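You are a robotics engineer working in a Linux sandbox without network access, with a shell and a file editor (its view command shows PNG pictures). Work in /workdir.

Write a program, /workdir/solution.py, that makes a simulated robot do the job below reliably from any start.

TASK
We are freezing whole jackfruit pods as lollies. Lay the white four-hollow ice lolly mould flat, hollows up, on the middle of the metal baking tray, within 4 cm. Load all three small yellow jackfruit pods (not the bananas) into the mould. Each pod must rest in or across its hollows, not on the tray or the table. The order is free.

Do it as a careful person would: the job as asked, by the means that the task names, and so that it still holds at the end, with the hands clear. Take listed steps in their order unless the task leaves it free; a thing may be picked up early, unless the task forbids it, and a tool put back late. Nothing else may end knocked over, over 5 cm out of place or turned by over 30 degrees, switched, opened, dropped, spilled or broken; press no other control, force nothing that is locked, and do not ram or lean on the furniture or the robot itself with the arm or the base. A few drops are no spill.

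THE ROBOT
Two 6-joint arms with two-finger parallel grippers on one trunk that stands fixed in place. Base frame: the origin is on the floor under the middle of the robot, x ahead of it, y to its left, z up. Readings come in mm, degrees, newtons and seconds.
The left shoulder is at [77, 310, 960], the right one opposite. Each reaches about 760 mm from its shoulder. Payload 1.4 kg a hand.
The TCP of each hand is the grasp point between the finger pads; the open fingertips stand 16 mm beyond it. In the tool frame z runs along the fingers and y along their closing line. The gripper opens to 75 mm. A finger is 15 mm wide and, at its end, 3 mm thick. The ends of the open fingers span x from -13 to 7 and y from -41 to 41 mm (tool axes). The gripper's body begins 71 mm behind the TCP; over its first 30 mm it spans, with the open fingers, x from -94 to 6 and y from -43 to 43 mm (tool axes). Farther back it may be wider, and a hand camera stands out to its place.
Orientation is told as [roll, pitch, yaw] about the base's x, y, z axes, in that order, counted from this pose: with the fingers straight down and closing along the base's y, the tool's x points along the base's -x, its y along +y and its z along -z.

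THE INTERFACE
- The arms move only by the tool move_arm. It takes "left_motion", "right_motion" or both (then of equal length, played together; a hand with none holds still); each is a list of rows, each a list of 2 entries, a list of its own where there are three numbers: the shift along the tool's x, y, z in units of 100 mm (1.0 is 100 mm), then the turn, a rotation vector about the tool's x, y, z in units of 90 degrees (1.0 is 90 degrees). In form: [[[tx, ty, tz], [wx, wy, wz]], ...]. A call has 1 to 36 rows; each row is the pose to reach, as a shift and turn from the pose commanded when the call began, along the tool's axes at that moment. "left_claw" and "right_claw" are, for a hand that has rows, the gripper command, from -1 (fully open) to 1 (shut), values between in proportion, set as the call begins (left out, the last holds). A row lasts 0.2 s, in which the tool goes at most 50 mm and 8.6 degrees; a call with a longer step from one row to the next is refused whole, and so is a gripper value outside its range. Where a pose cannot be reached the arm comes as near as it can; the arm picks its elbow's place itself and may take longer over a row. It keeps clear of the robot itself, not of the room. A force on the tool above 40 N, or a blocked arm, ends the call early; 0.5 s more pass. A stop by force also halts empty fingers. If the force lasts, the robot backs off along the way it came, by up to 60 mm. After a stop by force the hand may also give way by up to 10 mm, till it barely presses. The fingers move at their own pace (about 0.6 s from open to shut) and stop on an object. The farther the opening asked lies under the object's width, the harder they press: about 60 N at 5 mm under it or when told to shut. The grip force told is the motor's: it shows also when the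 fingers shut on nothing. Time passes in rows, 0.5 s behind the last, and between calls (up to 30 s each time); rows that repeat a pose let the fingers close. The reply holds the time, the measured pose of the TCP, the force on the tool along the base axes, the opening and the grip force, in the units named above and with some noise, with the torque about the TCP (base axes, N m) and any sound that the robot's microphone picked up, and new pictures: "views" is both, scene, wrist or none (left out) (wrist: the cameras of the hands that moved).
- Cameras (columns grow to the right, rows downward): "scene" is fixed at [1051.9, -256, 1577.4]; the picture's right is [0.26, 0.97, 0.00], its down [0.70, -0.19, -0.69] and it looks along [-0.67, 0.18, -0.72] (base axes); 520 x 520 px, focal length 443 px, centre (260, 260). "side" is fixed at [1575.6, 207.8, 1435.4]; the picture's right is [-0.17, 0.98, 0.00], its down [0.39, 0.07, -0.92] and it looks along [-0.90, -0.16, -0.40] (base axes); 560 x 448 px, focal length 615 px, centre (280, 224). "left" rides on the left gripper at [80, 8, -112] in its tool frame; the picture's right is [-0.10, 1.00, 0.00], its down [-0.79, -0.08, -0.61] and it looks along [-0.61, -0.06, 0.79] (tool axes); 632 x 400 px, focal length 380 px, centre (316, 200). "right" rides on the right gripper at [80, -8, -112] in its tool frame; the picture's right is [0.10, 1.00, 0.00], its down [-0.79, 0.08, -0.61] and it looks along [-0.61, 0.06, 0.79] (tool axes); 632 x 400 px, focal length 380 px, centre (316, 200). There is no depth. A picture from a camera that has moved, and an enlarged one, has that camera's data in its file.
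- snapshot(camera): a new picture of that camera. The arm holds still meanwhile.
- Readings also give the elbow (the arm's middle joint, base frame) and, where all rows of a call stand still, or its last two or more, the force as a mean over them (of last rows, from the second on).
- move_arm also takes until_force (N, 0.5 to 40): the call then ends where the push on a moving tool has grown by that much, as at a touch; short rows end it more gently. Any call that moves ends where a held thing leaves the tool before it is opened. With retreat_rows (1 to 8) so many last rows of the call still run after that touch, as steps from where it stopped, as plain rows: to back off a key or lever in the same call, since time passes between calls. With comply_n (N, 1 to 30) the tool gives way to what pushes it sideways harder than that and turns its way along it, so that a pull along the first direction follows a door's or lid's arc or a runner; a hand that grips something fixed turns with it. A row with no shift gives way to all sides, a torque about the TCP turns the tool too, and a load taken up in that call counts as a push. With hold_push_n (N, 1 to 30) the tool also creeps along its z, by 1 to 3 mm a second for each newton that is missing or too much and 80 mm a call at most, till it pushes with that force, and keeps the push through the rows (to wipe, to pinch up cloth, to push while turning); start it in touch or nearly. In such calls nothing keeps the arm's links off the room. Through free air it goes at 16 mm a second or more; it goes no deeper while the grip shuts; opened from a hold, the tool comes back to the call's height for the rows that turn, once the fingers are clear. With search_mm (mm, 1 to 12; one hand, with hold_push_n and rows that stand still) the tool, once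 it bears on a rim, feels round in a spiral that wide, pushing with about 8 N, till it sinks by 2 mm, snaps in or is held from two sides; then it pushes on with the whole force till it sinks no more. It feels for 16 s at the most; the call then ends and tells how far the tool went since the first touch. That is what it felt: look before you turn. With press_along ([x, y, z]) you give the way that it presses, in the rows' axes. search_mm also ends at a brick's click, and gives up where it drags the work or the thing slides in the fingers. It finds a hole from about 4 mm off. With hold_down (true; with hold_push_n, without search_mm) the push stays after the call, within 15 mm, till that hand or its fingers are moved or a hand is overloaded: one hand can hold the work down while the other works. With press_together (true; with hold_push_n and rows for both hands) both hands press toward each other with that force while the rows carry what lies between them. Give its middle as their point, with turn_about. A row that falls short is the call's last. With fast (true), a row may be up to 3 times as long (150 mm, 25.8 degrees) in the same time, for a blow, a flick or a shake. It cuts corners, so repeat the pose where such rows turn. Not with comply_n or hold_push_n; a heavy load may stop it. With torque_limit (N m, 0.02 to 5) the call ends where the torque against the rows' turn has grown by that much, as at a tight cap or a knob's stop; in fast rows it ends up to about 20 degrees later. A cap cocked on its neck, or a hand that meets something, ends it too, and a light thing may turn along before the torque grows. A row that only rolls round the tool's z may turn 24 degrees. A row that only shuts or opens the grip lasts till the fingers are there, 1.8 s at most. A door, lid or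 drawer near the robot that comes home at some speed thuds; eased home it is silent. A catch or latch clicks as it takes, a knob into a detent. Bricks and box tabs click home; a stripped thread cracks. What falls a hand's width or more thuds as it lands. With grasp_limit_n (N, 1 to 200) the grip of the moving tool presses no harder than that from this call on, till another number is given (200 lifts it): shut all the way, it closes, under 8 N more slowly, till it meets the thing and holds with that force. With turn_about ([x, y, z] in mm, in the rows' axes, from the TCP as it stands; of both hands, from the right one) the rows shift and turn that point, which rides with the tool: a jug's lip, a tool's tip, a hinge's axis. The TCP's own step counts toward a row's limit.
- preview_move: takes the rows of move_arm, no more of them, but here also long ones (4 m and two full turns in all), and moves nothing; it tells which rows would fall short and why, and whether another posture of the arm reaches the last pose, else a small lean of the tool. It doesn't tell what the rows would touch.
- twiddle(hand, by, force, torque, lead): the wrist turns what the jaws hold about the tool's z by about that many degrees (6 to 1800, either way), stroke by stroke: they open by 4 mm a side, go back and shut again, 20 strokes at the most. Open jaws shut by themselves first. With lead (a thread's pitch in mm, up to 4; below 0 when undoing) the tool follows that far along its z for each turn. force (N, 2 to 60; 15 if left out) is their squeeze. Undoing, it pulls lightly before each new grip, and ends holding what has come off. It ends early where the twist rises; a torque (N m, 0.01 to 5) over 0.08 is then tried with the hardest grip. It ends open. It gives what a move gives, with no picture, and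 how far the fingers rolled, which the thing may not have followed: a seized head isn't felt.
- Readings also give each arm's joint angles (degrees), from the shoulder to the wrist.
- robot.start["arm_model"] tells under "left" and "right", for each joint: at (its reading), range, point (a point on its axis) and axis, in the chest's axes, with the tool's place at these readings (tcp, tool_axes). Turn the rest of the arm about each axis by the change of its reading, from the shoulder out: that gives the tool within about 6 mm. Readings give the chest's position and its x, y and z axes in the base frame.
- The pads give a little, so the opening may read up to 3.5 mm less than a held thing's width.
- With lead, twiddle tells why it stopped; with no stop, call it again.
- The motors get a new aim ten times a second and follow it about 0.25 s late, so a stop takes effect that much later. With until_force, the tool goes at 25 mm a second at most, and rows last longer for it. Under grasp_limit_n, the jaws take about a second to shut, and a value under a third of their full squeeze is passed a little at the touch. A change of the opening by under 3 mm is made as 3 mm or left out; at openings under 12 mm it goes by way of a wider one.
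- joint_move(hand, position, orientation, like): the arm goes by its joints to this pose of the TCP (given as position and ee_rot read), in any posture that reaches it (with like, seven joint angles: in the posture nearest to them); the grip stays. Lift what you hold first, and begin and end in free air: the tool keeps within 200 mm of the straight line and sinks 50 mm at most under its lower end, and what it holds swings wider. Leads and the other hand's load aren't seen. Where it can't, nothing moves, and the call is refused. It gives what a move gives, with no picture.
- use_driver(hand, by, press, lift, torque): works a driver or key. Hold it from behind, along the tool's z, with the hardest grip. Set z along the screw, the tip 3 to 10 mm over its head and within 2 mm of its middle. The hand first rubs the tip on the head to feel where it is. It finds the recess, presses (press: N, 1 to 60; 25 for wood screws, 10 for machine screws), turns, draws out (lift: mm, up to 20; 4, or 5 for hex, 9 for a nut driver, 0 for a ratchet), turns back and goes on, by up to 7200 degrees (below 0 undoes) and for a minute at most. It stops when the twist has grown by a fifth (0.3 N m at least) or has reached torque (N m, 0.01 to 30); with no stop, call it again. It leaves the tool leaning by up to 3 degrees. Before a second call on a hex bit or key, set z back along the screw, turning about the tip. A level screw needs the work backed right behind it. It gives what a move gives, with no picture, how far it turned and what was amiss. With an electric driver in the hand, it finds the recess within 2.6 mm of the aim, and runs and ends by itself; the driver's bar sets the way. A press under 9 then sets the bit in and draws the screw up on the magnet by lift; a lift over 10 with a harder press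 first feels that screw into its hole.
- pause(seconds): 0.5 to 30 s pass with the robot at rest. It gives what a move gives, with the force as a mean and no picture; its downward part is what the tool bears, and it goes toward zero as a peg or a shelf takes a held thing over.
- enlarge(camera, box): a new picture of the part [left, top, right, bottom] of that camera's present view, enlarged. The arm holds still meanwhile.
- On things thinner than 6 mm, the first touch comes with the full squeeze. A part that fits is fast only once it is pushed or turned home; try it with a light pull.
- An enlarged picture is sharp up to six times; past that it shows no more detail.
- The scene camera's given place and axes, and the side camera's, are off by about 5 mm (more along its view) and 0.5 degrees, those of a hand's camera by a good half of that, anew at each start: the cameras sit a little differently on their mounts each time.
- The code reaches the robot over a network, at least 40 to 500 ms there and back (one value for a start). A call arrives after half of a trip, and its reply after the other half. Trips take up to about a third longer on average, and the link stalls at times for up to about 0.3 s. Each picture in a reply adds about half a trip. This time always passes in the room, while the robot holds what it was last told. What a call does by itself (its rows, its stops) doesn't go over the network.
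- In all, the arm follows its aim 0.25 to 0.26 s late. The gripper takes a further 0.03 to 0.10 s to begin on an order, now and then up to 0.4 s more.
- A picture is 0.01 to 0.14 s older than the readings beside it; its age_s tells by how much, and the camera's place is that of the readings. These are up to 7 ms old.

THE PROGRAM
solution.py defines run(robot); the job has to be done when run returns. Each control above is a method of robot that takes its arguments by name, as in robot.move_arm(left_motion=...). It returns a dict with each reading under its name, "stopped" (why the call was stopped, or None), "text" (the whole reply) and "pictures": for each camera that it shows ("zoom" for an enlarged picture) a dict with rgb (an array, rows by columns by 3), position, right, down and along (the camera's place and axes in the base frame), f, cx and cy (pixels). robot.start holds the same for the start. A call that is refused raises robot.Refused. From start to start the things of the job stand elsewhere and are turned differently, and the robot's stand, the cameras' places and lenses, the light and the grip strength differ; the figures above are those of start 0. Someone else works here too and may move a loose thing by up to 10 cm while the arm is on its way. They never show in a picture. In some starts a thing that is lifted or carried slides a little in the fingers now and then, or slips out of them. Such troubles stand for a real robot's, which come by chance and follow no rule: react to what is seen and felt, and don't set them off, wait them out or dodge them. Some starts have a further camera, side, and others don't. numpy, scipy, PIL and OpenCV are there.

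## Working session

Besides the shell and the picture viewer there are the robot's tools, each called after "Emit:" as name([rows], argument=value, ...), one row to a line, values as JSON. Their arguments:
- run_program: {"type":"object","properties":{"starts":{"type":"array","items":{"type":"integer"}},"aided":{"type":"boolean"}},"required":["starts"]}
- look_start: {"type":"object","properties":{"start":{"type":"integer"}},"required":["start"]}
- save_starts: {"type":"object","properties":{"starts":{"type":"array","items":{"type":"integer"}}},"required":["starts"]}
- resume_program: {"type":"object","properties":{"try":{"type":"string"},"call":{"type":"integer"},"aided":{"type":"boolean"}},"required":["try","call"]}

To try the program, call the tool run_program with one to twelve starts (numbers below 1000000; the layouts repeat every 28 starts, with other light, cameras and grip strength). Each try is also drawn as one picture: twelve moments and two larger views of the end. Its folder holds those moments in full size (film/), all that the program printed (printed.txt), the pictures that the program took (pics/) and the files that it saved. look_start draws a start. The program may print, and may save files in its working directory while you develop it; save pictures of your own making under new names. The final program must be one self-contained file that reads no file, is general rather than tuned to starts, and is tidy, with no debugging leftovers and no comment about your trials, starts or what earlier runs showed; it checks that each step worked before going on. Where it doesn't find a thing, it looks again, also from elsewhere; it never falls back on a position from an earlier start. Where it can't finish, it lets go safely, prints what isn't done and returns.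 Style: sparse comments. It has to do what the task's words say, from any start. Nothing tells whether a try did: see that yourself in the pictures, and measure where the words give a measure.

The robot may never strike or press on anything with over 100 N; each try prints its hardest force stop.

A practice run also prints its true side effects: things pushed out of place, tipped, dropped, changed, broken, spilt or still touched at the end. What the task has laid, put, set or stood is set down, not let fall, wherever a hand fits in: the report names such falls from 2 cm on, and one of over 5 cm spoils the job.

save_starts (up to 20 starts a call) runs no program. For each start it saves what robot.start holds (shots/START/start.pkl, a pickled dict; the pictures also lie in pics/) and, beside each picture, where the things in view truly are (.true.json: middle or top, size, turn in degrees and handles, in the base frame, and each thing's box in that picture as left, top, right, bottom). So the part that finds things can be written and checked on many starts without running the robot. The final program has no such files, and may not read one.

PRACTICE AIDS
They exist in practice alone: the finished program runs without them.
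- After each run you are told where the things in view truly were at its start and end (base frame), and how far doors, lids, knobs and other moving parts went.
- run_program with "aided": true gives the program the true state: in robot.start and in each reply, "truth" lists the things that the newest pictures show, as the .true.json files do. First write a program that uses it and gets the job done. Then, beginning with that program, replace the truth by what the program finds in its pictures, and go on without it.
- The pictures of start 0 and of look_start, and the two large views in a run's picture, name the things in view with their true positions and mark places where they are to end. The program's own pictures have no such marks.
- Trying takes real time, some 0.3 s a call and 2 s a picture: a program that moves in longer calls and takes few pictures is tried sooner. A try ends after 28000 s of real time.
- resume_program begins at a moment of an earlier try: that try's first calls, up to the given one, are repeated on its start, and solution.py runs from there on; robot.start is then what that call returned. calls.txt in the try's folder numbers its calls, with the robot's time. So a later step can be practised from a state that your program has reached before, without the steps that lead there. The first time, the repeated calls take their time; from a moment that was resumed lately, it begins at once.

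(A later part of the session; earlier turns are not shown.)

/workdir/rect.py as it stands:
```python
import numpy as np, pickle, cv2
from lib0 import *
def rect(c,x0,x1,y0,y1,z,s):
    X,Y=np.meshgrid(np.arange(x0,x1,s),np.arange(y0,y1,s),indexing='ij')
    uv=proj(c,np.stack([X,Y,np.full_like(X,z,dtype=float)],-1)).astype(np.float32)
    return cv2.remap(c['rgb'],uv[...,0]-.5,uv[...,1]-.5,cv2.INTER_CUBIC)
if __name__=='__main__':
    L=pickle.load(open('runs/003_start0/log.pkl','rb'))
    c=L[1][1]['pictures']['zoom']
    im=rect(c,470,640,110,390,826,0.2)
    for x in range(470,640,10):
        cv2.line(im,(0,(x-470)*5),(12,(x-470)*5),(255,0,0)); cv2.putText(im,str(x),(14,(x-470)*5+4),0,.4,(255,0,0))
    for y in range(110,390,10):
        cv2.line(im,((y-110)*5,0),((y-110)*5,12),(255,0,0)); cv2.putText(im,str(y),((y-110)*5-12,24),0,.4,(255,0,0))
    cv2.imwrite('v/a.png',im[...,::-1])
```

Emit:
run_program(starts=[1,2,3,6,11,16,19,20], aided=true)

```text
start 1: the program ran to its end; ended at 41 s after 31 calls; force stops 0; side effects: none; picture: runs/005_start1/film.png
truly, at the start (base frame, mm): ice lolly mould middle [551.0, 400.0, 813.0], turned -90.0 degrees; tray top [530.0, 50.0, 804.0], turned -90.0 degrees; jackfruit pod middle [439.0, -187.0, 810.0], turned 0.0 degrees; jackfruit pod middle [418.0, 311.0, 810.0], turned -90.0 degrees; jackfruit pod middle [459.0, -280.0, 811.0], turned 0.0 degrees; baking tray middle [530.0, 50.0, 809.0], turned -90.0 degrees
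truly, at the end (base frame, mm): ice lolly mould middle [551.0, 400.0, 813.0], turned -90.0 degrees; tray top [530.0, 50.0, 804.0], turned -90.0 degrees; jackfruit pod middle [439.0, -187.0, 810.0], turned 0.0 degrees; jackfruit pod middle [418.0, 311.0, 810.0], turned -90.0 degrees; jackfruit pod middle [459.0, -280.0, 811.0], turned 0.0 degrees; baking tray middle [530.0, 50.0, 809.0], turned -90.0 degrees; spoon middle [819.0, 346.0, 857.0], turned -50.0 degrees; bowl middle [852.0, 307.0, 837.0], turned -90.0 degrees; linen drawer middle [607.0, -145.0, 698.0], slid to 0.0 (shut 0.0, open 340.0)
truly, parts that move: linen drawer slides from 0 (shut) to 340 (open) mm: 0 at the start, 0 to 0 on the way, 0 at the end; cutlery drawer slides from 0 (shut) to 340 (open) mm: 0 at the start, 0 to 0 on the way, 0 at the end; dial turns from 0 (shut) to 355 (open) degrees: 0 at the start, 0 to 0 on the way, 0 at the end
 None
view_right right [ 400. -187.  879.] [0, 0, 0] -> [399.8, -186.5, 879.9] [0.1, -0.2, 0.0] F [-4.0, -0.4, -0.7] 75.0 0.1 None
 right [ 430. -187.  859.] [0, -25, 0] -> [433.6, -187.9, 852.4] [0.1, -23.9, -0.3] F [2.6, 1.2, -2.3] 75.0 0.1 None
view_right right [ 430. -187.  859.] [0, -25, 0] -> [429.0, -186.6, 858.7] [-0.2, -25.2, 0.3] F [3.5, 0.3, -0.9] 75.0 0.0 None
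 right [410. -10. 909.] [0, -3, 0] -> [411.0, -14.5, 916.7] [0.2, -4.7, 0.1] F [-6.6, -4.6, -2.2] 75.0 0.2 None
view_right right [410. -10. 909.] [0, -3, 0] -> [411.5, -10.6, 908.8] [-0.4, -2.9, 0.2] F [-1.8, -1.4, -0.8] 75.0 0.1 None
 right [530. -10. 879.] [0, -28, 0] -> [525.6, -3.3, 877.2] [1.0, -27.4, -0.8] F [-0.6, 1.2, 1.0] 75.0 0.1 None
view_right right [530. -10. 879.] [0, -28, 0] -> [529.5, -9.8, 875.2] [-0.3, -27.8, 0.4] F [2.0, 2.0, 0.4] 75.0 0.0 None
[529.5, -9.9, 875.1]
[529.5, -10.0, 875.1]
[529.5, -10.0, 875.0]
 right [ 440. -180.  889.] [0, -10, 70] -> [444.8, -180.3, 886.8] [-0.2, -9.2, 69.9] F [5.2, 3.1, -0.2] 75.0 0.0 None
view_right right [ 440. -180.  889.] [0, -10, 70] -> [437.6, -181.8, 888.4] [0.1, -9.6, 69.9] F [4.2, 1.2, 0.4] 75.0 0.0 None
 right [ 270 -450  980] [0, 0, 0] -> [268.5, -449.6, 979.0] [1.3, 0.2, 0.5] F [-1.1, 3.0, -3.4] 75.0 0.0 None
 left [461. 400. 903.] [0, 0, 0] -> [462.8, 398.3, 905.0] [0.2, -0.4, -0.2] F [-10.1, -2.3, -2.1] 75.0 0.0 None
view_left left [461. 400. 903.] [0, 0, 0] -> [461.3, 400.1, 904.1] [-0.1, -0.1, 0.2] F [-3.7, -2.0, -0.9] 75.0 0.0 None
 left [551. 400. 868.] [0, -25, 0] -> [548.8, 403.2, 859.0] [0.2, -23.8, 0.0] F [7.5, 1.8, 0.9] 75.0 0.2 None
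view_left left [551. 400. 868.] [0, -25, 0] -> [549.4, 400.7, 864.8] [-0.2, -24.5, 0.2] F [6.4, 1.5, -0.1] 75.0 0.1 None
[549.3, 400.6, 864.8]
[549.3, 400.6, 864.8]
[549.3, 400.6, 864.8]
 left [418. 340. 879.] [0, 0, -90] -> [421.0, 339.4, 881.2] [1.0, -0.4, -89.7] F [3.0, 0.3, -0.4] 75.0 0.1 None
view_left left [418. 340. 879.] [0, 0, -90] -> [417.5, 339.1, 879.7] [0.2, -0.2, -90.2] F [1.2, 0.7, -0.3] 75.0 0.1 None
 left [418. 330. 869.] [0, -25, -90] -> [415.6, 329.9, 872.1] [0.2, -24.2, -90.2] F [-5.3, -1.4, -0.6] 75.0 0.1 None
view_left left [418. 330. 869.] [0, -25, -90] -> [417.1, 330.3, 869.2] [-0.3, -24.8, -90.0] F [-5.6, -1.8, 0.2] 75.0 0.1 None
 left [510. 170. 879.] [0, -25, 0] -> [511.2, 170.1, 883.2] [-0.8, -25.6, 0.3] F [-2.8, 2.2, 1.0] 75.0 0.1 None
view_left left [510. 170. 879.] [0, -25, 0] -> [510.6, 170.5, 879.8] [-0.3, -24.9, 0.1] F [-1.6, 1.0, 0.0] 75.0 0.1 None

start 2: the program ran to its end; ended at 49 s after 31 calls; force stops 0; side effects: none; picture: runs/005_start2/film.png
truly, at the start (base frame, mm): ice lolly mould middle [601.0, 300.0, 813.0], turned -90.0 degrees; tray top [580.0, -50.0, 804.0], turned -90.0 degrees; jackfruit pod middle [489.0, -287.0, 810.0], turned 0.0 degrees; jackfruit pod middle [468.0, 211.0, 810.0], turned -90.0 degrees; jackfruit pod middle [509.0, -380.0, 811.0], turned 0.0 degrees; baking tray middle [580.0, -50.0, 809.0], turned -90.0 degrees
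truly, at the end (base frame, mm): ice lolly mould middle [601.0, 300.0, 813.0], turned -90.0 degrees; tray top [580.0, -50.0, 804.0], turned -90.0 degrees; jackfruit pod middle [489.0, -287.0, 810.0], turned 0.0 degrees; jackfruit pod middle [454.0, 293.0, 810.0], turned -79.0 degrees; jackfruit pod middle [509.0, -380.0, 811.0], turned 0.0 degrees; baking tray middle [580.0, -50.0, 809.0], turned -90.0 degrees; spoon middle [869.0, 246.0, 857.0], turned -50.0 degrees; bowl middle [902.0, 207.0, 837.0], turned -90.0 degrees; linen drawer middle [657.0, -245.0, 698.0], slid to 0.0 (shut 0.0, open 340.0)
truly, parts that move: linen drawer slides from 0 (shut) to 340 (open) mm: 0 at the start, 0 to 0 on the way, 0 at the end; cutlery drawer slides from 0 (shut) to 340 (open) mm: 0 at the start, 0 to 0 on the way, 0 at the end; dial turns from 0 (shut) to 355 (open) degrees: 0 at the start, 0 to 0 on the way, 0 at the end
50. -287.  879.] [0, 0, 0] -> [449.5, -286.5, 878.7] [0.0, 0.3, 0.0] F [-3.3, 0.9, -0.1] 75.0 0.1 None
 right [ 480. -287.  859.] [0, -25, 0] -> [482.7, -287.3, 853.0] [0.5, -24.7, -0.1] F [4.7, 0.7, -0.6] 75.0 0.1 None
view_right right [ 480. -287.  859.] [0, -25, 0] -> [481.5, -287.7, 858.5] [-0.3, -25.3, 0.1] F [3.4, -0.1, -0.9] 75.0 0.0 None
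 right [ 460. -110.  909.] [0, -3, 0] -> [458.0, -112.3, 915.4] [-0.4, -4.3, 0.4] F [-0.1, -0.3, -0.3] 75.0 0.1 None
view_right right [ 460. -110.  909.] [0, -3, 0] -> [459.5, -109.5, 906.6] [-0.2, -2.7, -0.1] F [-6.2, -3.3, -2.2] 75.0 0.1 None
 right [ 580. -110.  879.] [0, -25, 0] -> [579.6, -104.7, 882.6] [1.1, -24.9, -0.6] F [-6.5, -2.9, 0.2] 75.0 0.1 None
view_right right [ 580. -110.  879.] [0, -25, 0] -> [581.4, -110.7, 879.8] [0.1, -25.1, -0.1] F [-0.6, 0.0, 1.3] 75.0 0.1 None
[581.4, -110.8, 879.6]
[581.3, -110.9, 879.5]
[581.3, -110.9, 879.4]
 right [ 490. -280.  889.] [0, -10, 70] -> [490.3, -281.6, 879.2] [0.4, -8.8, 70.0] F [4.4, 0.1, -0.9] 75.0 0.0 None
view_right right [ 490. -280.  889.] [0, -10, 70] -> [488.5, -280.8, 886.6] [0.5, -9.6, 69.9] F [0.0, 0.0, -1.5] 75.0 0.0 None
 right [ 270 -450  980] [0, 0, 0] -> [270.9, -451.5, 981.3] [0.8, -0.8, 0.3] F [1.8, -0.4, -0.7] 75.0 0.1 None
 left [511. 300. 903.] [0, -3, 0] -> [509.3, 301.2, 903.2] [-0.1, -3.0, -0.2] F [-13.1, -1.2, -2.7] 75.0 0.0 None
view_left left [511. 300. 903.] [0, -3, 0] -> [512.7, 300.1, 906.7] [0.0, -3.7, 0.1] F [-8.2, 0.7, -2.5] 75.0 0.0 None
 left [601. 300. 868.] [0, -25, 0] -> [599.8, 300.2, 859.1] [0.3, -23.6, -0.1] F [7.0, 0.6, 0.7] 75.0 0.0 None
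view_left left [601. 300. 868.] [0, -25, 0] -> [599.4, 300.8, 864.7] [0.1, -24.4, 0.1] F [1.2, 0.5, -0.7] 75.0 0.1 None
[599.4, 300.3, 864.9]
[599.4, 300.3, 865.0]
[599.4, 300.3, 865.0]
 left [468. 240. 879.] [0, 0, -90] -> [469.8, 238.4, 879.5] [0.6, -0.7, -89.4] F [1.8, -0.2, -0.7] 75.0 0.1 None
view_left left [468. 240. 879.] [0, 0, -90] -> [468.0, 240.7, 879.6] [0.3, 0.2, -90.0] F [-0.8, 0.7, 0.6] 75.0 0.2 None
 left [468. 230. 869.] [0, -25, -90] -> [467.5, 229.6, 868.6] [-0.4, -24.3, -90.2] F [0.6, -0.6, -0.6] 75.0 0.1 None
view_left left [468. 230. 869.] [0, -25, -90] -> [467.9, 230.1, 868.4] [-0.1, -24.9, -90.1] F [4.9, -0.5, -0.5] 75.0 0.1 None
 left [560.  70. 879.] [0, -25, 0] -> [560.9, 70.2, 889.6] [-1.2, -26.0, 0.2] F [-9.5, 5.3, -1.8] 75.0 0.0 None
view_left left [560.  70. 879.] [0, -25, 0] -> [561.0, 69.6, 880.3] [0.2, -25.2, 0.0] F [-7.9, 4.6, -0.9] 75.0 0.1 None

start 3: the program ran to its end; ended at 42 s after 31 calls; force stops 0; side effects: none; picture: runs/005_start3/film.png
truly, at the start (base frame, mm): ice lolly mould middle [501.0, 400.0, 813.0], turned -90.0 degrees; tray top [480.0, 50.0, 804.0], turned -90.0 degrees; jackfruit pod middle [389.0, -187.0, 810.0], turned 0.0 degrees; jackfruit pod middle [368.0, 311.0, 810.0], turned -90.0 degrees; jackfruit pod middle [409.0, -280.0, 811.0], turned 0.0 degrees; baking tray middle [480.0, 50.0, 809.0], turned -90.0 degrees; linen drawer middle [557.0, -145.0, 698.0], slid to 0.0 (shut 0.0, open 340.0)
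truly, at the end (base frame, mm): ice lolly mould middle [501.0, 400.0, 813.0], turned -90.0 degrees; tray top [480.0, 50.0, 804.0], turned -90.0 degrees; jackfruit pod middle [389.0, -187.0, 810.0], turned 0.0 degrees; jackfruit pod middle [368.0, 311.0, 810.0], turned -90.0 degrees; jackfruit pod middle [409.0, -280.0, 811.0], turned 0.0 degrees; baking tray middle [480.0, 50.0, 809.0], turned -90.0 degrees; spoon middle [769.0, 346.0, 857.0], turned -50.0 degrees; bowl middle [802.0, 307.0, 837.0], turned -90.0 degrees; linen drawer middle [557.0, -145.0, 698.0], slid to 0.0 (shut 0.0, open 340.0)
truly, parts that move: linen drawer slides from 0 (shut) to 340 (open) mm: 0 at the start, 0 to 0 on the way, 0 at the end; cutlery drawer slides from 0 (shut) to 340 (open) mm: 0 at the start, 0 to 0 on the way, 0 at the end; dial turns from 0 (shut) to 355 (open) degrees: 0 at the start, 0 to 0 on the way, 0 at the end
 0.0 None
view_right right [ 350. -187.  879.] [0, 0, 0] -> [349.7, -187.9, 878.2] [-0.2, 0.0, -0.1] F [1.0, 0.0, 2.6] 75.0 0.0 None
 right [ 380. -187.  859.] [0, -25, 0] -> [376.7, -186.1, 854.6] [0.6, -23.7, -0.1] F [5.0, 2.1, -0.3] 75.0 0.2 None
view_right right [ 380. -187.  859.] [0, -25, 0] -> [379.8, -186.5, 858.2] [0.0, -25.0, 0.1] F [3.8, 0.5, -0.5] 75.0 0.1 None
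 right [360. -10. 909.] [0, 0, 0] -> [363.2, -12.8, 913.6] [-0.3, -1.3, 0.0] F [-5.3, -4.3, -1.2] 75.0 0.1 None
view_right right [360. -10. 909.] [0, 0, 0] -> [360.2, -9.9, 908.9] [0.1, -0.1, 0.0] F [-2.9, -2.4, -1.0] 75.0 0.0 None
 right [480. -10. 879.] [0, -25, 0] -> [477.9, -5.3, 880.4] [1.0, -24.8, -0.8] F [-1.4, 0.9, 1.2] 75.0 0.0 None
view_right right [480. -10. 879.] [0, -25, 0] -> [478.8, -10.1, 877.8] [-0.2, -24.9, 0.4] F [-3.7, -3.2, 0.7] 75.0 0.0 None
[478.8, -10.1, 877.9]
[478.8, -10.1, 877.8]
[478.8, -10.2, 877.8]
 right [ 390. -180.  889.] [0, -10, 70] -> [392.2, -182.1, 883.5] [0.0, -8.9, 70.0] F [3.3, 2.4, -0.4] 75.0 0.0 None
view_right right [ 390. -180.  889.] [0, -10, 70] -> [389.8, -180.9, 889.5] [-0.1, -9.7, 70.1] F [2.7, 1.6, 0.2] 75.0 0.1 None
 right [ 270 -450  980] [0, 0, 0] -> [267.6, -447.8, 978.3] [0.6, -0.2, 0.2] F [-1.4, -0.3, -1.5] 75.0 0.0 None
 left [411. 400. 903.] [0, 0, 0] -> [406.6, 400.0, 906.4] [-0.1, 0.3, -0.3] F [-4.2, -1.1, -0.5] 75.0 0.1 None
view_left left [411. 400. 903.] [0, 0, 0] -> [411.3, 400.3, 902.3] [0.0, 0.0, 0.0] F [-5.1, -1.4, -1.3] 75.0 0.1 None
 left [501. 400. 868.] [0, -25, 0] -> [504.3, 402.5, 864.3] [0.5, -24.7, -0.2] F [-1.4, 0.5, -0.1] 75.0 0.0 None
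view_left left [501. 400. 868.] [0, -25, 0] -> [501.2, 399.9, 863.0] [-0.3, -24.6, 0.1] F [3.6, 1.4, -0.1] 75.0 0.0 None
[501.2, 399.8, 863.0]
[501.1, 399.8, 863.1]
[501.1, 399.8, 863.1]
 left [368. 340. 879.] [0, 0, -90] -> [371.4, 337.9, 881.8] [0.9, -0.4, -89.5] F [6.6, 0.5, -0.3] 75.0 0.1 None
view_left left [368. 340. 879.] [0, 0, -90] -> [366.9, 339.5, 879.3] [0.1, 0.2, -89.8] F [4.0, 0.4, 0.2] 75.0 0.1 None
 left [368. 330. 869.] [0, -25, -90] -> [365.8, 330.4, 871.0] [0.0, -24.4, -90.2] F [-0.9, -2.5, -0.9] 75.0 0.0 None
view_left left [368. 330. 869.] [0, -25, -90] -> [366.5, 329.4, 870.4] [0.1, -25.0, -90.2] F [-1.7, -0.5, 0.7] 75.0 0.1 None
 left [460. 170. 879.] [0, -25, 0] -> [459.6, 171.5, 880.3] [-0.7, -25.3, 0.1] F [1.6, 0.8, 1.0] 75.0 0.1 None
view_left left [460. 170. 879.] [0, -25, 0] -> [460.7, 169.3, 878.8] [-0.3, -25.0, 0.2] F [-0.1, 0.2, 0.6] 75.0 0.0 None

start 6: the program ran to its end; ended at 40 s after 29 calls; force stops 0; side effects: none; picture: runs/005_start6/film.png
truly, at the start (base frame, mm): ice lolly mould middle [651.0, 200.0, 813.0], turned -90.0 degrees; tray top [630.0, -150.0, 804.0], turned -90.0 degrees; jackfruit pod middle [539.0, -387.0, 810.0], turned 0.0 degrees; jackfruit pod middle [518.0, 111.0, 810.0], turned -90.0 degrees; jackfruit pod middle [559.0, -480.0, 811.0], turned 0.0 degrees; baking tray middle [630.0, -150.0, 809.0], turned -90.0 degrees
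truly, at the end (base frame, mm): ice lolly mould middle [651.0, 200.0, 813.0], turned -90.0 degrees; tray top [630.0, -150.0, 804.0], turned -90.0 degrees; jackfruit pod middle [539.0, -387.0, 810.0], turned 0.0 degrees; jackfruit pod middle [518.0, 111.0, 810.0], turned -90.0 degrees; jackfruit pod middle [559.0, -480.0, 811.0], turned 0.0 degrees; cutlery drawer middle [707.0, 245.0, 698.0], slid to 0.0 (shut 0.0, open 340.0); baking tray middle [630.0, -150.0, 809.0], turned -90.0 degrees; spoon middle [919.0, 145.0, 857.0], turned -50.0 degrees; bowl middle [952.0, 107.0, 837.0], turned -90.0 degrees
truly, parts that move: linen drawer slides from 0 (shut) to 340 (open) mm: 0 at the start, 0 to 0 on the way, 0 at the end; cutlery drawer slides from 0 (shut) to 340 (open) mm: 0 at the start, 0 to 0 on the way, 0 at the end; dial turns from 0 (shut) to 355 (open) degrees: 0 at the start, 0 to 0 on the way, 0 at the end
 right [ 500. -387.  879.] [0, 0, 0] -> [496.3, -387.0, 882.0] [-0.6, -0.2, -0.3] F [-9.1, 1.7, -1.6] 75.0 0.0 None
view_right right [ 500. -387.  879.] [0, 0, 0] -> [501.2, -386.5, 878.6] [0.0, -0.2, -0.1] F [-7.5, 1.9, -1.4] 75.0 0.1 None
 right [ 530. -387.  859.] [0, -25, 0] -> [531.9, -386.9, 849.9] [0.6, -23.6, 0.1] F [6.3, -0.4, 0.5] 75.0 0.0 None
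view_right right [ 530. -387.  859.] [0, -25, 0] -> [530.5, -386.8, 860.3] [0.2, -25.2, 0.1] F [5.1, -0.4, -0.1] 75.0 0.1 None
 right [ 510. -210.  909.] [0, -6, 0] -> [508.8, -210.6, 916.5] [0.2, -7.1, 0.4] F [-5.6, -0.9, -1.5] 75.0 0.2 None
view_right right [ 510. -210.  909.] [0, -6, 0] -> [510.6, -210.0, 909.5] [0.1, -6.1, -0.3] F [-8.7, -1.7, -2.8] 75.0 0.1 None
 right [ 630. -210.  879.] [0, -31, 0] -> [629.3, -206.8, 882.3] [0.3, -31.1, -0.4] F [0.0, 0.4, 1.8] 75.0 0.0 None
view_right right [ 630. -210.  879.] [0, -31, 0] -> [629.6, -210.2, 878.7] [-0.2, -30.9, -0.1] F [-1.6, -1.1, 1.9] 75.0 0.1 None
[629.6, -210.2, 878.6]
[629.6, -210.3, 878.6]
[629.6, -210.3, 878.5]
 right [ 540. -380.  889.] [0, -10, 70] -> [541.4, -382.0, 889.2] [0.0, -9.9, 69.9] F [-8.8, 2.2, -1.4] 75.0 0.1 None
view_right right [ 540. -380.  889.] [0, -10, 70] -> [541.8, -381.1, 889.0] [0.0, -9.9, 70.0] F [-0.2, -0.3, 2.0] 75.0 0.1 None
 right [ 270 -450  980] [0, 0, 0] -> [272.3, -451.1, 975.4] [-0.1, 0.2, 0.5] F [2.7, -2.0, 1.4] 75.0 0.1 None
 left [561. 200. 903.] [0, -18, 0] -> [560.1, 199.6, 909.5] [-0.4, -18.3, -0.2] F [-2.5, 2.2, 0.2] 75.0 0.0 None
view_left left [561. 200. 903.] [0, -18, 0] -> [562.0, 200.6, 904.1] [-0.1, -18.3, 0.1] F [-5.2, 1.4, 0.7] 75.0 0.0 None
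 left [651. 200. 868.] [0, -34, 0] -> [646.3, 196.2, 865.4] [0.1, -33.2, 0.0] F [-6.9, 1.1, 0.3] 75.0 0.1 None
view_left left [651. 200. 868.] [0, -34, 0] -> [652.7, 200.9, 866.7] [0.4, -34.2, -0.2] F [2.0, -1.1, 0.6] 75.0 0.0 None
[652.8, 201.2, 866.5]
[652.8, 201.2, 866.5]
[652.8, 201.3, 866.5]
 left [518. 140. 879.] [0, -6, -90] -> [518.4, 144.7, 866.8] [-0.9, -6.2, -89.3] F [1.8, -0.8, -1.1] 75.0 0.0 None
view_left left [518. 140. 879.] [0, -6, -90] -> [518.1, 140.3, 880.2] [-0.3, -5.8, -90.1] F [3.7, -1.3, -0.4] 75.0 0.0 None
 left [518. 130. 869.] [0, -25, -90] -> [518.7, 128.2, 869.0] [0.6, -24.1, -90.3] F [3.7, -1.7, -1.8] 75.0 0.0 None
view_left left [518. 130. 869.] [0, -25, -90] -> [518.9, 128.2, 869.5] [0.3, -25.0, -90.1] F [5.1, -1.8, 0.3] 75.0 0.1 None

start 11: the program ran to its end; ended at 42 s after 31 calls; force stops 0; side effects: none; picture: runs/005_start11/film.png
truly, at the start (base frame, mm): ice lolly mould middle [551.0, 350.0, 813.0], turned -90.0 degrees; tray top [530.0, 0.0, 804.0], turned -90.0 degrees; jackfruit pod middle [439.0, -237.0, 810.0], turned 0.0 degrees; jackfruit pod middle [418.0, 261.0, 810.0], turned -90.0 degrees; jackfruit pod middle [459.0, -330.0, 811.0], turned 0.0 degrees; baking tray middle [530.0, 0.0, 809.0], turned -90.0 degrees; linen drawer middle [607.0, -195.0, 698.0], slid to 0.0 (shut 0.0, open 340.0)
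truly, at the end (base frame, mm): ice lolly mould middle [551.0, 350.0, 813.0], turned -90.0 degrees; tray top [530.0, 0.0, 804.0], turned -90.0 degrees; jackfruit pod middle [439.0, -237.0, 810.0], turned 0.0 degrees; jackfruit pod middle [418.0, 261.0, 810.0], turned -90.0 degrees; jackfruit pod middle [459.0, -330.0, 811.0], turned 0.0 degrees; baking tray middle [530.0, 0.0, 809.0], turned -90.0 degrees; spoon middle [819.0, 296.0, 857.0], turned -50.0 degrees; bowl middle [852.0, 257.0, 837.0], turned -90.0 degrees; linen drawer middle [607.0, -195.0, 698.0], slid to 0.0 (shut 0.0, open 340.0)
truly, parts that move: linen drawer slides from 0 (shut) to 340 (open) mm: 0 at the start, 0 to 0 on the way, 0 at the end; cutlery drawer slides from 0 (shut) to 340 (open) mm: 0 at the start, 0 to 0 on the way, 0 at the end; dial turns from 0 (shut) to 355 (open) degrees: 0 at the start, 0 to 0 on the way, 0 at the end
0.1 None
view_right right [ 400. -237.  879.] [0, 0, 0] -> [399.2, -235.8, 878.9] [0.0, 0.2, -0.1] F [-2.0, 0.5, 0.1] 75.0 0.0 None
 right [ 430. -237.  859.] [0, -25, 0] -> [432.5, -238.2, 855.5] [0.9, -24.6, -0.6] F [3.5, 0.4, -0.1] 75.0 0.0 None
view_right right [ 430. -237.  859.] [0, -25, 0] -> [430.8, -236.5, 858.1] [0.1, -25.1, 0.1] F [2.5, -0.1, -1.4] 75.0 0.1 None
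 right [410. -60. 909.] [0, 0, 0] -> [407.0, -61.2, 913.7] [-0.6, -0.7, 0.6] F [-6.4, -5.0, -2.0] 75.0 0.1 None
view_right right [410. -60. 909.] [0, 0, 0] -> [410.2, -58.8, 908.4] [-0.2, -0.1, 0.1] F [-5.4, -2.9, -1.4] 75.0 0.0 None
 right [530. -60. 879.] [0, -25, 0] -> [528.9, -57.4, 882.0] [1.0, -24.9, -0.7] F [-0.6, 0.0, 1.2] 75.0 0.1 None
view_right right [530. -60. 879.] [0, -25, 0] -> [529.9, -59.7, 878.0] [0.2, -25.0, -0.1] F [-5.5, -2.7, -0.2] 75.0 0.0 None
[530.0, -59.7, 878.1]
[530.0, -59.8, 878.0]
[530.1, -59.9, 878.0]
 right [ 440. -230.  889.] [0, -10, 70] -> [442.8, -231.0, 882.4] [-0.1, -9.1, 69.6] F [3.2, 1.6, -0.3] 75.0 0.0 None
view_right right [ 440. -230.  889.] [0, -10, 70] -> [439.6, -230.8, 889.3] [0.2, -9.8, 70.1] F [5.1, 1.6, -0.2] 75.0 0.1 None
 right [ 270 -450  980] [0, 0, 0] -> [269.1, -450.8, 978.4] [0.7, 0.0, 0.3] F [-1.2, 0.5, -1.9] 75.0 0.0 None
 left [461. 350. 903.] [0, 0, 0] -> [460.8, 350.8, 905.3] [0.0, -0.8, 0.0] F [-7.1, 0.0, -0.7] 75.0 0.2 None
view_left left [461. 350. 903.] [0, 0, 0] -> [460.2, 350.6, 902.6] [-0.1, 0.6, 0.0] F [-5.2, -0.8, -0.8] 75.0 0.1 None
 left [551. 350. 868.] [0, -25, 0] -> [550.0, 352.0, 859.7] [0.3, -23.7, -0.2] F [5.2, 1.7, -0.7] 75.0 0.1 None
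view_left left [551. 350. 868.] [0, -25, 0] -> [551.0, 349.6, 868.0] [0.0, -25.1, 0.0] F [6.4, 1.4, 1.0] 75.0 0.2 None
[551.0, 349.5, 868.0]
[550.9, 349.5, 868.0]
[550.9, 349.4, 868.0]
 left [418. 290. 879.] [0, 0, -90] -> [420.4, 286.4, 879.2] [0.6, -0.4, -89.5] F [3.2, 0.8, 0.0] 75.0 0.1 None
view_left left [418. 290. 879.] [0, 0, -90] -> [417.9, 289.0, 879.2] [0.1, 0.0, -90.2] F [2.4, -0.3, -1.4] 75.0 0.0 None
 left [418. 280. 869.] [0, -25, -90] -> [418.4, 282.0, 873.6] [0.7, -24.4, -90.4] F [-3.2, -1.6, 0.0] 75.0 0.1 None
view_left left [418. 280. 869.] [0, -25, -90] -> [417.1, 279.6, 870.5] [0.0, -25.1, -90.2] F [-0.9, -0.4, 1.0] 75.0 0.1 None
 left [510. 120. 879.] [0, -25, 0] -> [510.5, 120.8, 880.9] [-0.9, -25.1, 0.4] F [-0.6, 1.7, 0.2] 75.0 0.1 None
view_left left [510. 120. 879.] [0, -25, 0] -> [509.1, 119.8, 877.7] [0.0, -24.6, -0.1] F [-3.7, 2.4, 1.2] 75.0 0.2 None

start 16: the program ran to its end; ended at 55 s after 31 calls; force stops 0; side effects: none; picture: runs/005_start16/film.png
truly, at the start (base frame, mm): ice lolly mould middle [551.0, 300.0, 813.0], turned -90.0 degrees; tray top [530.0, -50.0, 804.0], turned -90.0 degrees; jackfruit pod middle [439.0, -287.0, 810.0], turned 0.0 degrees; jackfruit pod middle [418.0, 211.0, 810.0], turned -90.0 degrees; jackfruit pod middle [459.0, -380.0, 811.0], turned 0.0 degrees; baking tray middle [530.0, -50.0, 809.0], turned -90.0 degrees; linen drawer middle [607.0, -245.0, 698.0], slid to 0.0 (shut 0.0, open 340.0)
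truly, at the end (base frame, mm): ice lolly mould middle [551.0, 300.0, 813.0], turned -90.0 degrees; tray top [530.0, -50.0, 804.0], turned -90.0 degrees; jackfruit pod middle [439.0, -287.0, 810.0], turned 0.0 degrees; jackfruit pod middle [418.0, 211.0, 810.0], turned -90.0 degrees; jackfruit pod middle [459.0, -380.0, 811.0], turned 0.0 degrees; baking tray middle [530.0, -50.0, 809.0], turned -90.0 degrees; spoon middle [819.0, 246.0, 857.0], turned -50.0 degrees; linen drawer middle [607.0, -245.0, 698.0], slid to 0.0 (shut 0.0, open 340.0); bowl middle [852.0, 207.0, 837.0], turned -90.0 degrees
truly, parts that move: linen drawer slides from 0 (shut) to 340 (open) mm: 0 at the start, 0 to 0 on the way, 0 at the end; cutlery drawer slides from 0 (shut) to 340 (open) mm: 0 at the start, 0 to 0 on the way, 0 at the end; dial turns from 0 (shut) to 355 (open) degrees: 0 at the start, 0 to 0 on the way, 0 at the end
w_right right [ 400. -287.  879.] [0, 0, 0] -> [400.9, -286.8, 878.4] [0.1, -0.1, 0.1] F [-2.2, 0.7, 0.2] 75.0 0.0 None
 right [ 430. -287.  859.] [0, -25, 0] -> [433.1, -285.2, 857.3] [0.5, -25.0, 0.0] F [3.8, -1.1, 0.1] 75.0 0.1 None
view_right right [ 430. -287.  859.] [0, -25, 0] -> [430.0, -286.1, 859.3] [0.3, -25.1, 0.0] F [4.3, -0.4, 0.1] 75.0 0.1 None
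 right [ 410. -110.  909.] [0, 0, 0] -> [410.7, -111.9, 914.3] [-0.5, -0.5, -0.2] F [0.9, 1.5, -0.3] 75.0 0.0 None
view_right right [ 410. -110.  909.] [0, 0, 0] -> [411.7, -109.5, 910.9] [0.2, -0.5, -0.2] F [-0.6, 0.0, 0.9] 75.0 0.1 None
 right [ 530. -110.  879.] [0, -25, 0] -> [528.1, -104.8, 879.4] [0.6, -24.8, -0.1] F [-0.3, 0.7, 1.3] 75.0 0.0 None
view_right right [ 530. -110.  879.] [0, -25, 0] -> [529.5, -110.8, 877.0] [0.1, -24.7, 0.1] F [0.2, -0.3, 0.8] 75.0 0.0 None
[529.5, -110.9, 876.8]
[529.4, -111.0, 876.7]
[529.4, -111.1, 876.6]
 right [ 440. -280.  889.] [0, -10, 70] -> [440.8, -284.2, 884.1] [-0.2, -9.0, 69.8] F [3.9, 0.8, 0.1] 75.0 0.0 None
view_right right [ 440. -280.  889.] [0, -10, 70] -> [437.3, -280.3, 886.3] [0.7, -9.8, 70.0] F [1.4, 0.8, -0.6] 75.0 0.2 None
 right [ 270 -450  980] [0, 0, 0] -> [268.5, -445.3, 976.0] [0.8, -0.2, 0.5] F [0.5, 0.9, -1.2] 75.0 0.1 None
 left [461. 300. 903.] [0, 0, 0] -> [463.0, 301.0, 904.4] [0.1, -0.1, -0.1] F [-5.5, 0.1, -0.2] 75.0 0.1 None
view_left left [461. 300. 903.] [0, 0, 0] -> [463.1, 300.3, 902.7] [0.1, -0.2, 0.0] F [1.9, 0.7, 1.3] 75.0 0.1 None
 left [551. 300. 868.] [0, -25, 0] -> [546.2, 300.9, 862.3] [-0.1, -24.1, 0.0] F [4.6, -0.2, -0.1] 75.0 0.0 None
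view_left left [551. 300. 868.] [0, -25, 0] -> [548.1, 300.1, 864.1] [0.0, -24.4, -0.1] F [-1.7, 0.2, -2.1] 75.0 0.0 None
[548.3, 300.1, 864.3]
[548.4, 300.1, 864.5]
[548.5, 300.1, 864.6]
 left [418. 240. 879.] [0, 0, -90] -> [422.1, 237.2, 880.9] [0.7, -0.4, -89.5] F [5.2, 0.0, 0.7] 75.0 0.0 None
view_left left [418. 240. 879.] [0, 0, -90] -> [417.8, 240.3, 879.7] [0.0, 0.1, -90.2] F [3.3, -0.7, -0.5] 75.0 0.1 None
 left [418. 230. 869.] [0, -25, -90] -> [415.8, 229.9, 869.0] [-0.2, -24.1, -89.8] F [4.1, -1.8, 0.2] 75.0 0.1 None
view_left left [418. 230. 869.] [0, -25, -90] -> [416.7, 230.3, 869.6] [-0.1, -25.0, -89.8] F [-0.6, -0.5, 0.0] 75.0 0.0 None
 left [510.  70. 879.] [0, -25, 0] -> [512.0, 69.1, 887.4] [-1.0, -25.8, 0.0] F [-5.5, 4.5, -1.1] 75.0 0.2 None
view_left left [510.  70. 879.] [0, -25, 0] -> [511.1, 69.3, 880.8] [-0.3, -25.1, 0.1] F [-2.3, 1.2, 0.4] 75.0 0.1 None

start 19: the program ran to its end; ended at 50 s after 31 calls; force stops 0; side effects: none; picture: runs/005_start19/film.png
truly, at the start (base frame, mm): ice lolly mould middle [651.0, 350.0, 813.0], turned -90.0 degrees; tray top [630.0, 0.0, 804.0], turned -90.0 degrees; jackfruit pod middle [539.0, -237.0, 810.0], turned 0.0 degrees; jackfruit pod middle [518.0, 261.0, 810.0], turned -90.0 degrees; jackfruit pod middle [559.0, -330.0, 811.0], turned 0.0 degrees; baking tray middle [630.0, 0.0, 809.0], turned -90.0 degrees
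truly, at the end (base frame, mm): ice lolly mould middle [651.0, 350.0, 813.0], turned -90.0 degrees; tray top [630.0, 0.0, 804.0], turned -90.0 degrees; jackfruit pod middle [539.0, -237.0, 810.0], turned 0.0 degrees; jackfruit pod middle [518.0, 261.0, 810.0], turned -90.0 degrees; jackfruit pod middle [559.0, -330.0, 811.0], turned 0.0 degrees; baking tray middle [630.0, 0.0, 809.0], turned -90.0 degrees; spoon middle [919.0, 295.0, 857.0], turned -50.0 degrees; bowl middle [952.0, 257.0, 837.0], turned -90.0 degrees; linen drawer middle [707.0, -195.0, 698.0], slid to 0.0 (shut 0.0, open 340.0)
truly, parts that move: linen drawer slides from 0 (shut) to 340 (open) mm: 0 at the start, 0 to 0 on the way, 0 at the end; cutlery drawer slides from 0 (shut) to 340 (open) mm: 0 at the start, 0 to 0 on the way, 0 at the end; dial turns from 0 (shut) to 355 (open) degrees: 0 at the start, 0 to 0 on the way, 0 at the end
 [ 500. -237.  879.] [0, 0, 0] -> [501.6, -237.6, 879.0] [-0.1, 0.0, 0.1] F [-6.0, -0.3, -0.7] 75.0 0.1 None
 right [ 530. -237.  859.] [0, -25, 0] -> [527.4, -235.4, 851.3] [0.4, -23.8, 0.1] F [6.1, 0.1, -1.1] 75.0 0.0 None
view_right right [ 530. -237.  859.] [0, -25, 0] -> [529.0, -236.7, 856.6] [-0.3, -24.6, -0.1] F [2.2, -0.1, -1.1] 75.0 0.0 None
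 right [510. -60. 909.] [0, -18, 0] -> [509.3, -59.6, 921.4] [0.3, -19.5, 0.3] F [-10.0, -4.8, -3.3] 75.0 0.1 None
view_right right [510. -60. 909.] [0, -18, 0] -> [509.7, -59.6, 908.4] [-0.1, -18.2, 0.1] F [-6.4, -3.8, -1.9] 75.0 0.1 None
 right [630. -60. 879.] [0, -43, 0] -> [629.6, -57.6, 878.1] [0.2, -42.2, -0.1] F [-8.9, -4.0, 0.6] 75.0 0.0 None
view_right right [630. -60. 879.] [0, -43, 0] -> [631.7, -60.3, 872.0] [-0.3, -42.9, -0.1] F [9.5, 5.5, 0.2] 75.0 0.0 None
[631.6, -60.3, 871.7]
[631.6, -60.4, 871.7]
[631.6, -60.4, 871.7]
 right [ 540. -230.  889.] [0, -10, 70] -> [540.8, -232.1, 893.8] [-0.5, -10.3, 70.1] F [-5.3, 0.0, -0.5] 75.0 0.0 None
view_right right [ 540. -230.  889.] [0, -10, 70] -> [540.0, -230.7, 889.7] [0.0, -10.0, 70.2] F [2.4, 0.1, 0.6] 75.0 0.0 None
 right [ 270 -450  980] [0, 0, 0] -> [272.5, -450.4, 977.3] [0.0, 0.4, 0.0] F [1.3, -0.3, 0.2] 75.0 0.1 None
 left [561. 350. 903.] [0, -15, 0] -> [561.0, 353.5, 905.3] [-0.1, -15.3, 0.1] F [2.0, -0.6, 0.2] 75.0 0.2 None
view_left left [561. 350. 903.] [0, -15, 0] -> [561.0, 349.9, 905.5] [-0.1, -15.0, 0.1] F [-4.3, -0.3, -0.6] 75.0 0.1 None
 left [651. 350. 868.] [0, -34, 0] -> [650.1, 350.2, 871.2] [0.4, -34.3, -0.2] F [-2.5, -0.6, 1.1] 75.0 0.0 None
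view_left left [651. 350. 868.] [0, -34, 0] -> [650.0, 349.6, 865.6] [0.2, -33.8, 0.0] F [-8.8, -0.6, -1.4] 75.0 0.1 None
[650.1, 349.5, 865.7]
[650.1, 349.4, 865.7]
[650.2, 349.4, 865.7]
 left [518. 290. 879.] [0, 0, -90] -> [519.2, 287.8, 868.9] [-1.0, -0.6, -89.5] F [5.6, -0.5, -0.6] 75.0 0.1 None
view_left left [518. 290. 879.] [0, 0, -90] -> [516.6, 290.5, 878.7] [-0.2, -0.1, -90.0] F [3.4, -0.5, -1.0] 75.0 0.2 None
 left [518. 280. 869.] [0, -25, -90] -> [520.6, 279.0, 876.2] [0.8, -24.3, -90.8] F [6.3, -0.6, 0.1] 75.0 0.1 None
view_left left [518. 280. 869.] [0, -25, -90] -> [516.9, 280.4, 868.8] [0.0, -24.9, -90.2] F [3.6, 0.0, -0.3] 75.0 0.0 None
 left [610. 120. 879.] [0, -31, 0] -> [610.9, 119.9, 884.8] [-1.1, -31.8, 0.4] F [-6.5, 3.0, -0.1] 75.0 0.1 None
view_left left [610. 120. 879.] [0, -31, 0] -> [608.4, 120.7, 877.8] [0.2, -30.6, 0.2] F [-14.7, 5.8, -1.4] 75.0 0.2 None

start 20: the program ran to its end; ended at 41 s after 31 calls; force stops 0; side effects: none; picture: runs/005_start20/film.png
truly, at the start (base frame, mm): ice lolly mould middle [501.0, 300.0, 813.0], turned -90.0 degrees; tray top [480.0, -50.0, 804.0], turned -90.0 degrees; jackfruit pod middle [389.0, -287.0, 810.0], turned 0.0 degrees; jackfruit pod middle [368.0, 211.0, 810.0], turned -90.0 degrees; jackfruit pod middle [409.0, -380.0, 811.0], turned 0.0 degrees; baking tray middle [480.0, -50.0, 809.0], turned -90.0 degrees; cutlery drawer middle [557.0, 345.0, 698.0], slid to 0.0 (shut 0.0, open 340.0); dial middle [670.0, 520.0, 848.0], turned to 0.0 degrees (shut 0.0, open 355.0); kitchen timer middle [670.0, 520.0, 817.0], turned -102.0 degrees
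truly, at the end (base frame, mm): ice lolly mould middle [571.0, 267.0, 813.0], turned -86.0 degrees; tray top [480.0, -50.0, 804.0], turned -90.0 degrees; jackfruit pod middle [389.0, -287.0, 810.0], turned 0.0 degrees; jackfruit pod middle [368.0, 211.0, 810.0], turned -90.0 degrees; jackfruit pod middle [409.0, -380.0, 811.0], turned 0.0 degrees; baking tray middle [480.0, -50.0, 809.0], turned -90.0 degrees; spoon middle [769.0, 246.0, 857.0], turned -50.0 degrees; bowl middle [802.0, 207.0, 837.0], turned -90.0 degrees; linen drawer middle [557.0, -245.0, 698.0], slid to 0.0 (shut 0.0, open 340.0); lolly stick middle [664.0, -335.0, 821.0], turned -87.0 degrees
truly, parts that move: cutlery drawer slides from 0 (shut) to 340 (open) mm: 0 at the start, 0 to 0 on the way, 0 at the end; dial turns from 0 (shut) to 355 (open) degrees: 0 at the start, 0 to 0 on the way, 0 at the end; linen drawer slides from 0 (shut) to 340 (open) mm: 0 at the start, 0 to 0 on the way, 0 at the end
ight right [ 350. -287.  879.] [0, 0, 0] -> [348.0, -287.1, 877.6] [0.1, 0.5, 0.0] F [-3.6, -0.6, 0.4] 75.1 0.0 None
 right [ 380. -287.  859.] [0, -25, 0] -> [383.8, -285.8, 856.0] [0.3, -24.5, 0.0] F [2.6, -0.8, -0.7] 75.1 0.1 None
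view_right right [ 380. -287.  859.] [0, -25, 0] -> [379.8, -285.7, 857.9] [0.4, -25.0, 0.0] F [3.4, -0.3, -2.5] 75.1 0.0 None
 right [ 360. -110.  909.] [0, 0, 0] -> [357.1, -112.5, 909.9] [-0.6, -1.0, 0.2] F [-4.0, -1.9, -1.7] 75.1 0.1 None
view_right right [ 360. -110.  909.] [0, 0, 0] -> [359.6, -108.5, 908.9] [0.1, 0.0, -0.1] F [-3.5, -1.1, -0.4] 75.1 0.0 None
 right [ 480. -110.  879.] [0, -25, 0] -> [481.5, -105.6, 883.1] [0.7, -24.8, -0.4] F [1.5, 2.1, 1.5] 75.1 0.1 None
view_right right [ 480. -110.  879.] [0, -25, 0] -> [479.4, -109.2, 876.7] [-0.2, -24.7, 0.1] F [2.8, 2.4, 2.3] 75.1 0.1 None
[479.4, -109.2, 876.6]
[479.3, -109.3, 876.5]
[479.3, -109.4, 876.4]
 right [ 390. -280.  889.] [0, -10, 70] -> [393.2, -282.7, 884.5] [-0.2, -9.5, 69.9] F [4.3, 0.7, -0.1] 75.1 0.0 None
view_right right [ 390. -280.  889.] [0, -10, 70] -> [389.9, -281.3, 889.4] [0.0, -9.8, 69.9] F [4.7, 0.4, 0.3] 75.1 0.0 None
 right [ 270 -450  980] [0, 0, 0] -> [267.4, -450.4, 979.0] [0.5, -0.1, 0.6] F [1.5, -0.3, 0.1] 75.1 0.0 None
 left [411. 300. 903.] [0, 0, 0] -> [410.0, 301.5, 907.1] [-0.1, -0.1, -0.3] F [-4.9, -0.1, -0.6] 75.1 0.0 None
view_left left [411. 300. 903.] [0, 0, 0] -> [412.5, 299.8, 904.2] [-0.1, -0.5, 0.1] F [2.8, 1.6, 2.3] 75.1 0.0 None
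 left [501. 300. 868.] [0, -25, 0] -> [500.7, 300.2, 862.3] [0.1, -24.3, 0.2] F [2.2, -0.3, 0.4] 75.1 0.0 None
view_left left [501. 300. 868.] [0, -25, 0] -> [500.5, 300.1, 862.7] [0.0, -24.3, 0.2] F [3.1, -0.6, -0.8] 75.1 0.1 None
[500.5, 300.0, 862.7]
[500.4, 300.0, 862.7]
[500.4, 300.0, 862.8]
 left [368. 240. 879.] [0, 0, -90] -> [368.0, 239.1, 879.2] [0.4, 0.0, -89.8] F [1.8, -0.4, -0.1] 75.1 0.1 None
view_left left [368. 240. 879.] [0, 0, -90] -> [368.3, 239.6, 879.1] [0.4, -0.1, -89.9] F [2.3, -0.7, -1.0] 75.1 0.1 None
 left [368. 230. 869.] [0, -25, -90] -> [367.0, 230.5, 871.5] [-0.6, -24.2, -90.2] F [3.2, -0.5, 1.7] 75.1 0.1 None
view_left left [368. 230. 869.] [0, -25, -90] -> [368.1, 230.0, 867.6] [-0.1, -25.3, -90.1] F [3.6, -0.9, -0.6] 75.1 0.0 None
 left [460.  70. 879.] [0, -25, 0] -> [460.6, 71.3, 884.7] [-1.0, -25.8, 0.2] F [-3.7, 3.8, 0.2] 75.1 0.0 None
view_left left [460.  70. 879.] [0, -25, 0] -> [460.2, 70.0, 878.8] [0.0, -25.2, 0.0] F [-3.4, 2.8, 0.2] 75.1 0.0 None
```

```bash
cd /workdir; cat > t2.py <<'E'
from rect import *
ims=[]
for i,k in ((1,1),(11,1),(16,1),(6,3)):
    L=pickle.load(open(f'runs/005_start{i}/log.pkl','rb'))
    t=[t for t in L[0][1]['truth'] if t['name']=='baking tray'][0]['centre']
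    im=rect(L[k][1]['pictures']['zoom'],t[0]-160,t[0]+160,t[1]-210,t[1]+210,818,.5)
    ims.append(np.clip((im.astype(float)-40)*2,0,255).astype(np.uint8))
cv2.imwrite('v/a.png',np.vstack([np.hstack(ims[:2]),np.hstack(ims[2:])])[...,::-1])
E
python3 t2.py
```

```text
(no output)
```

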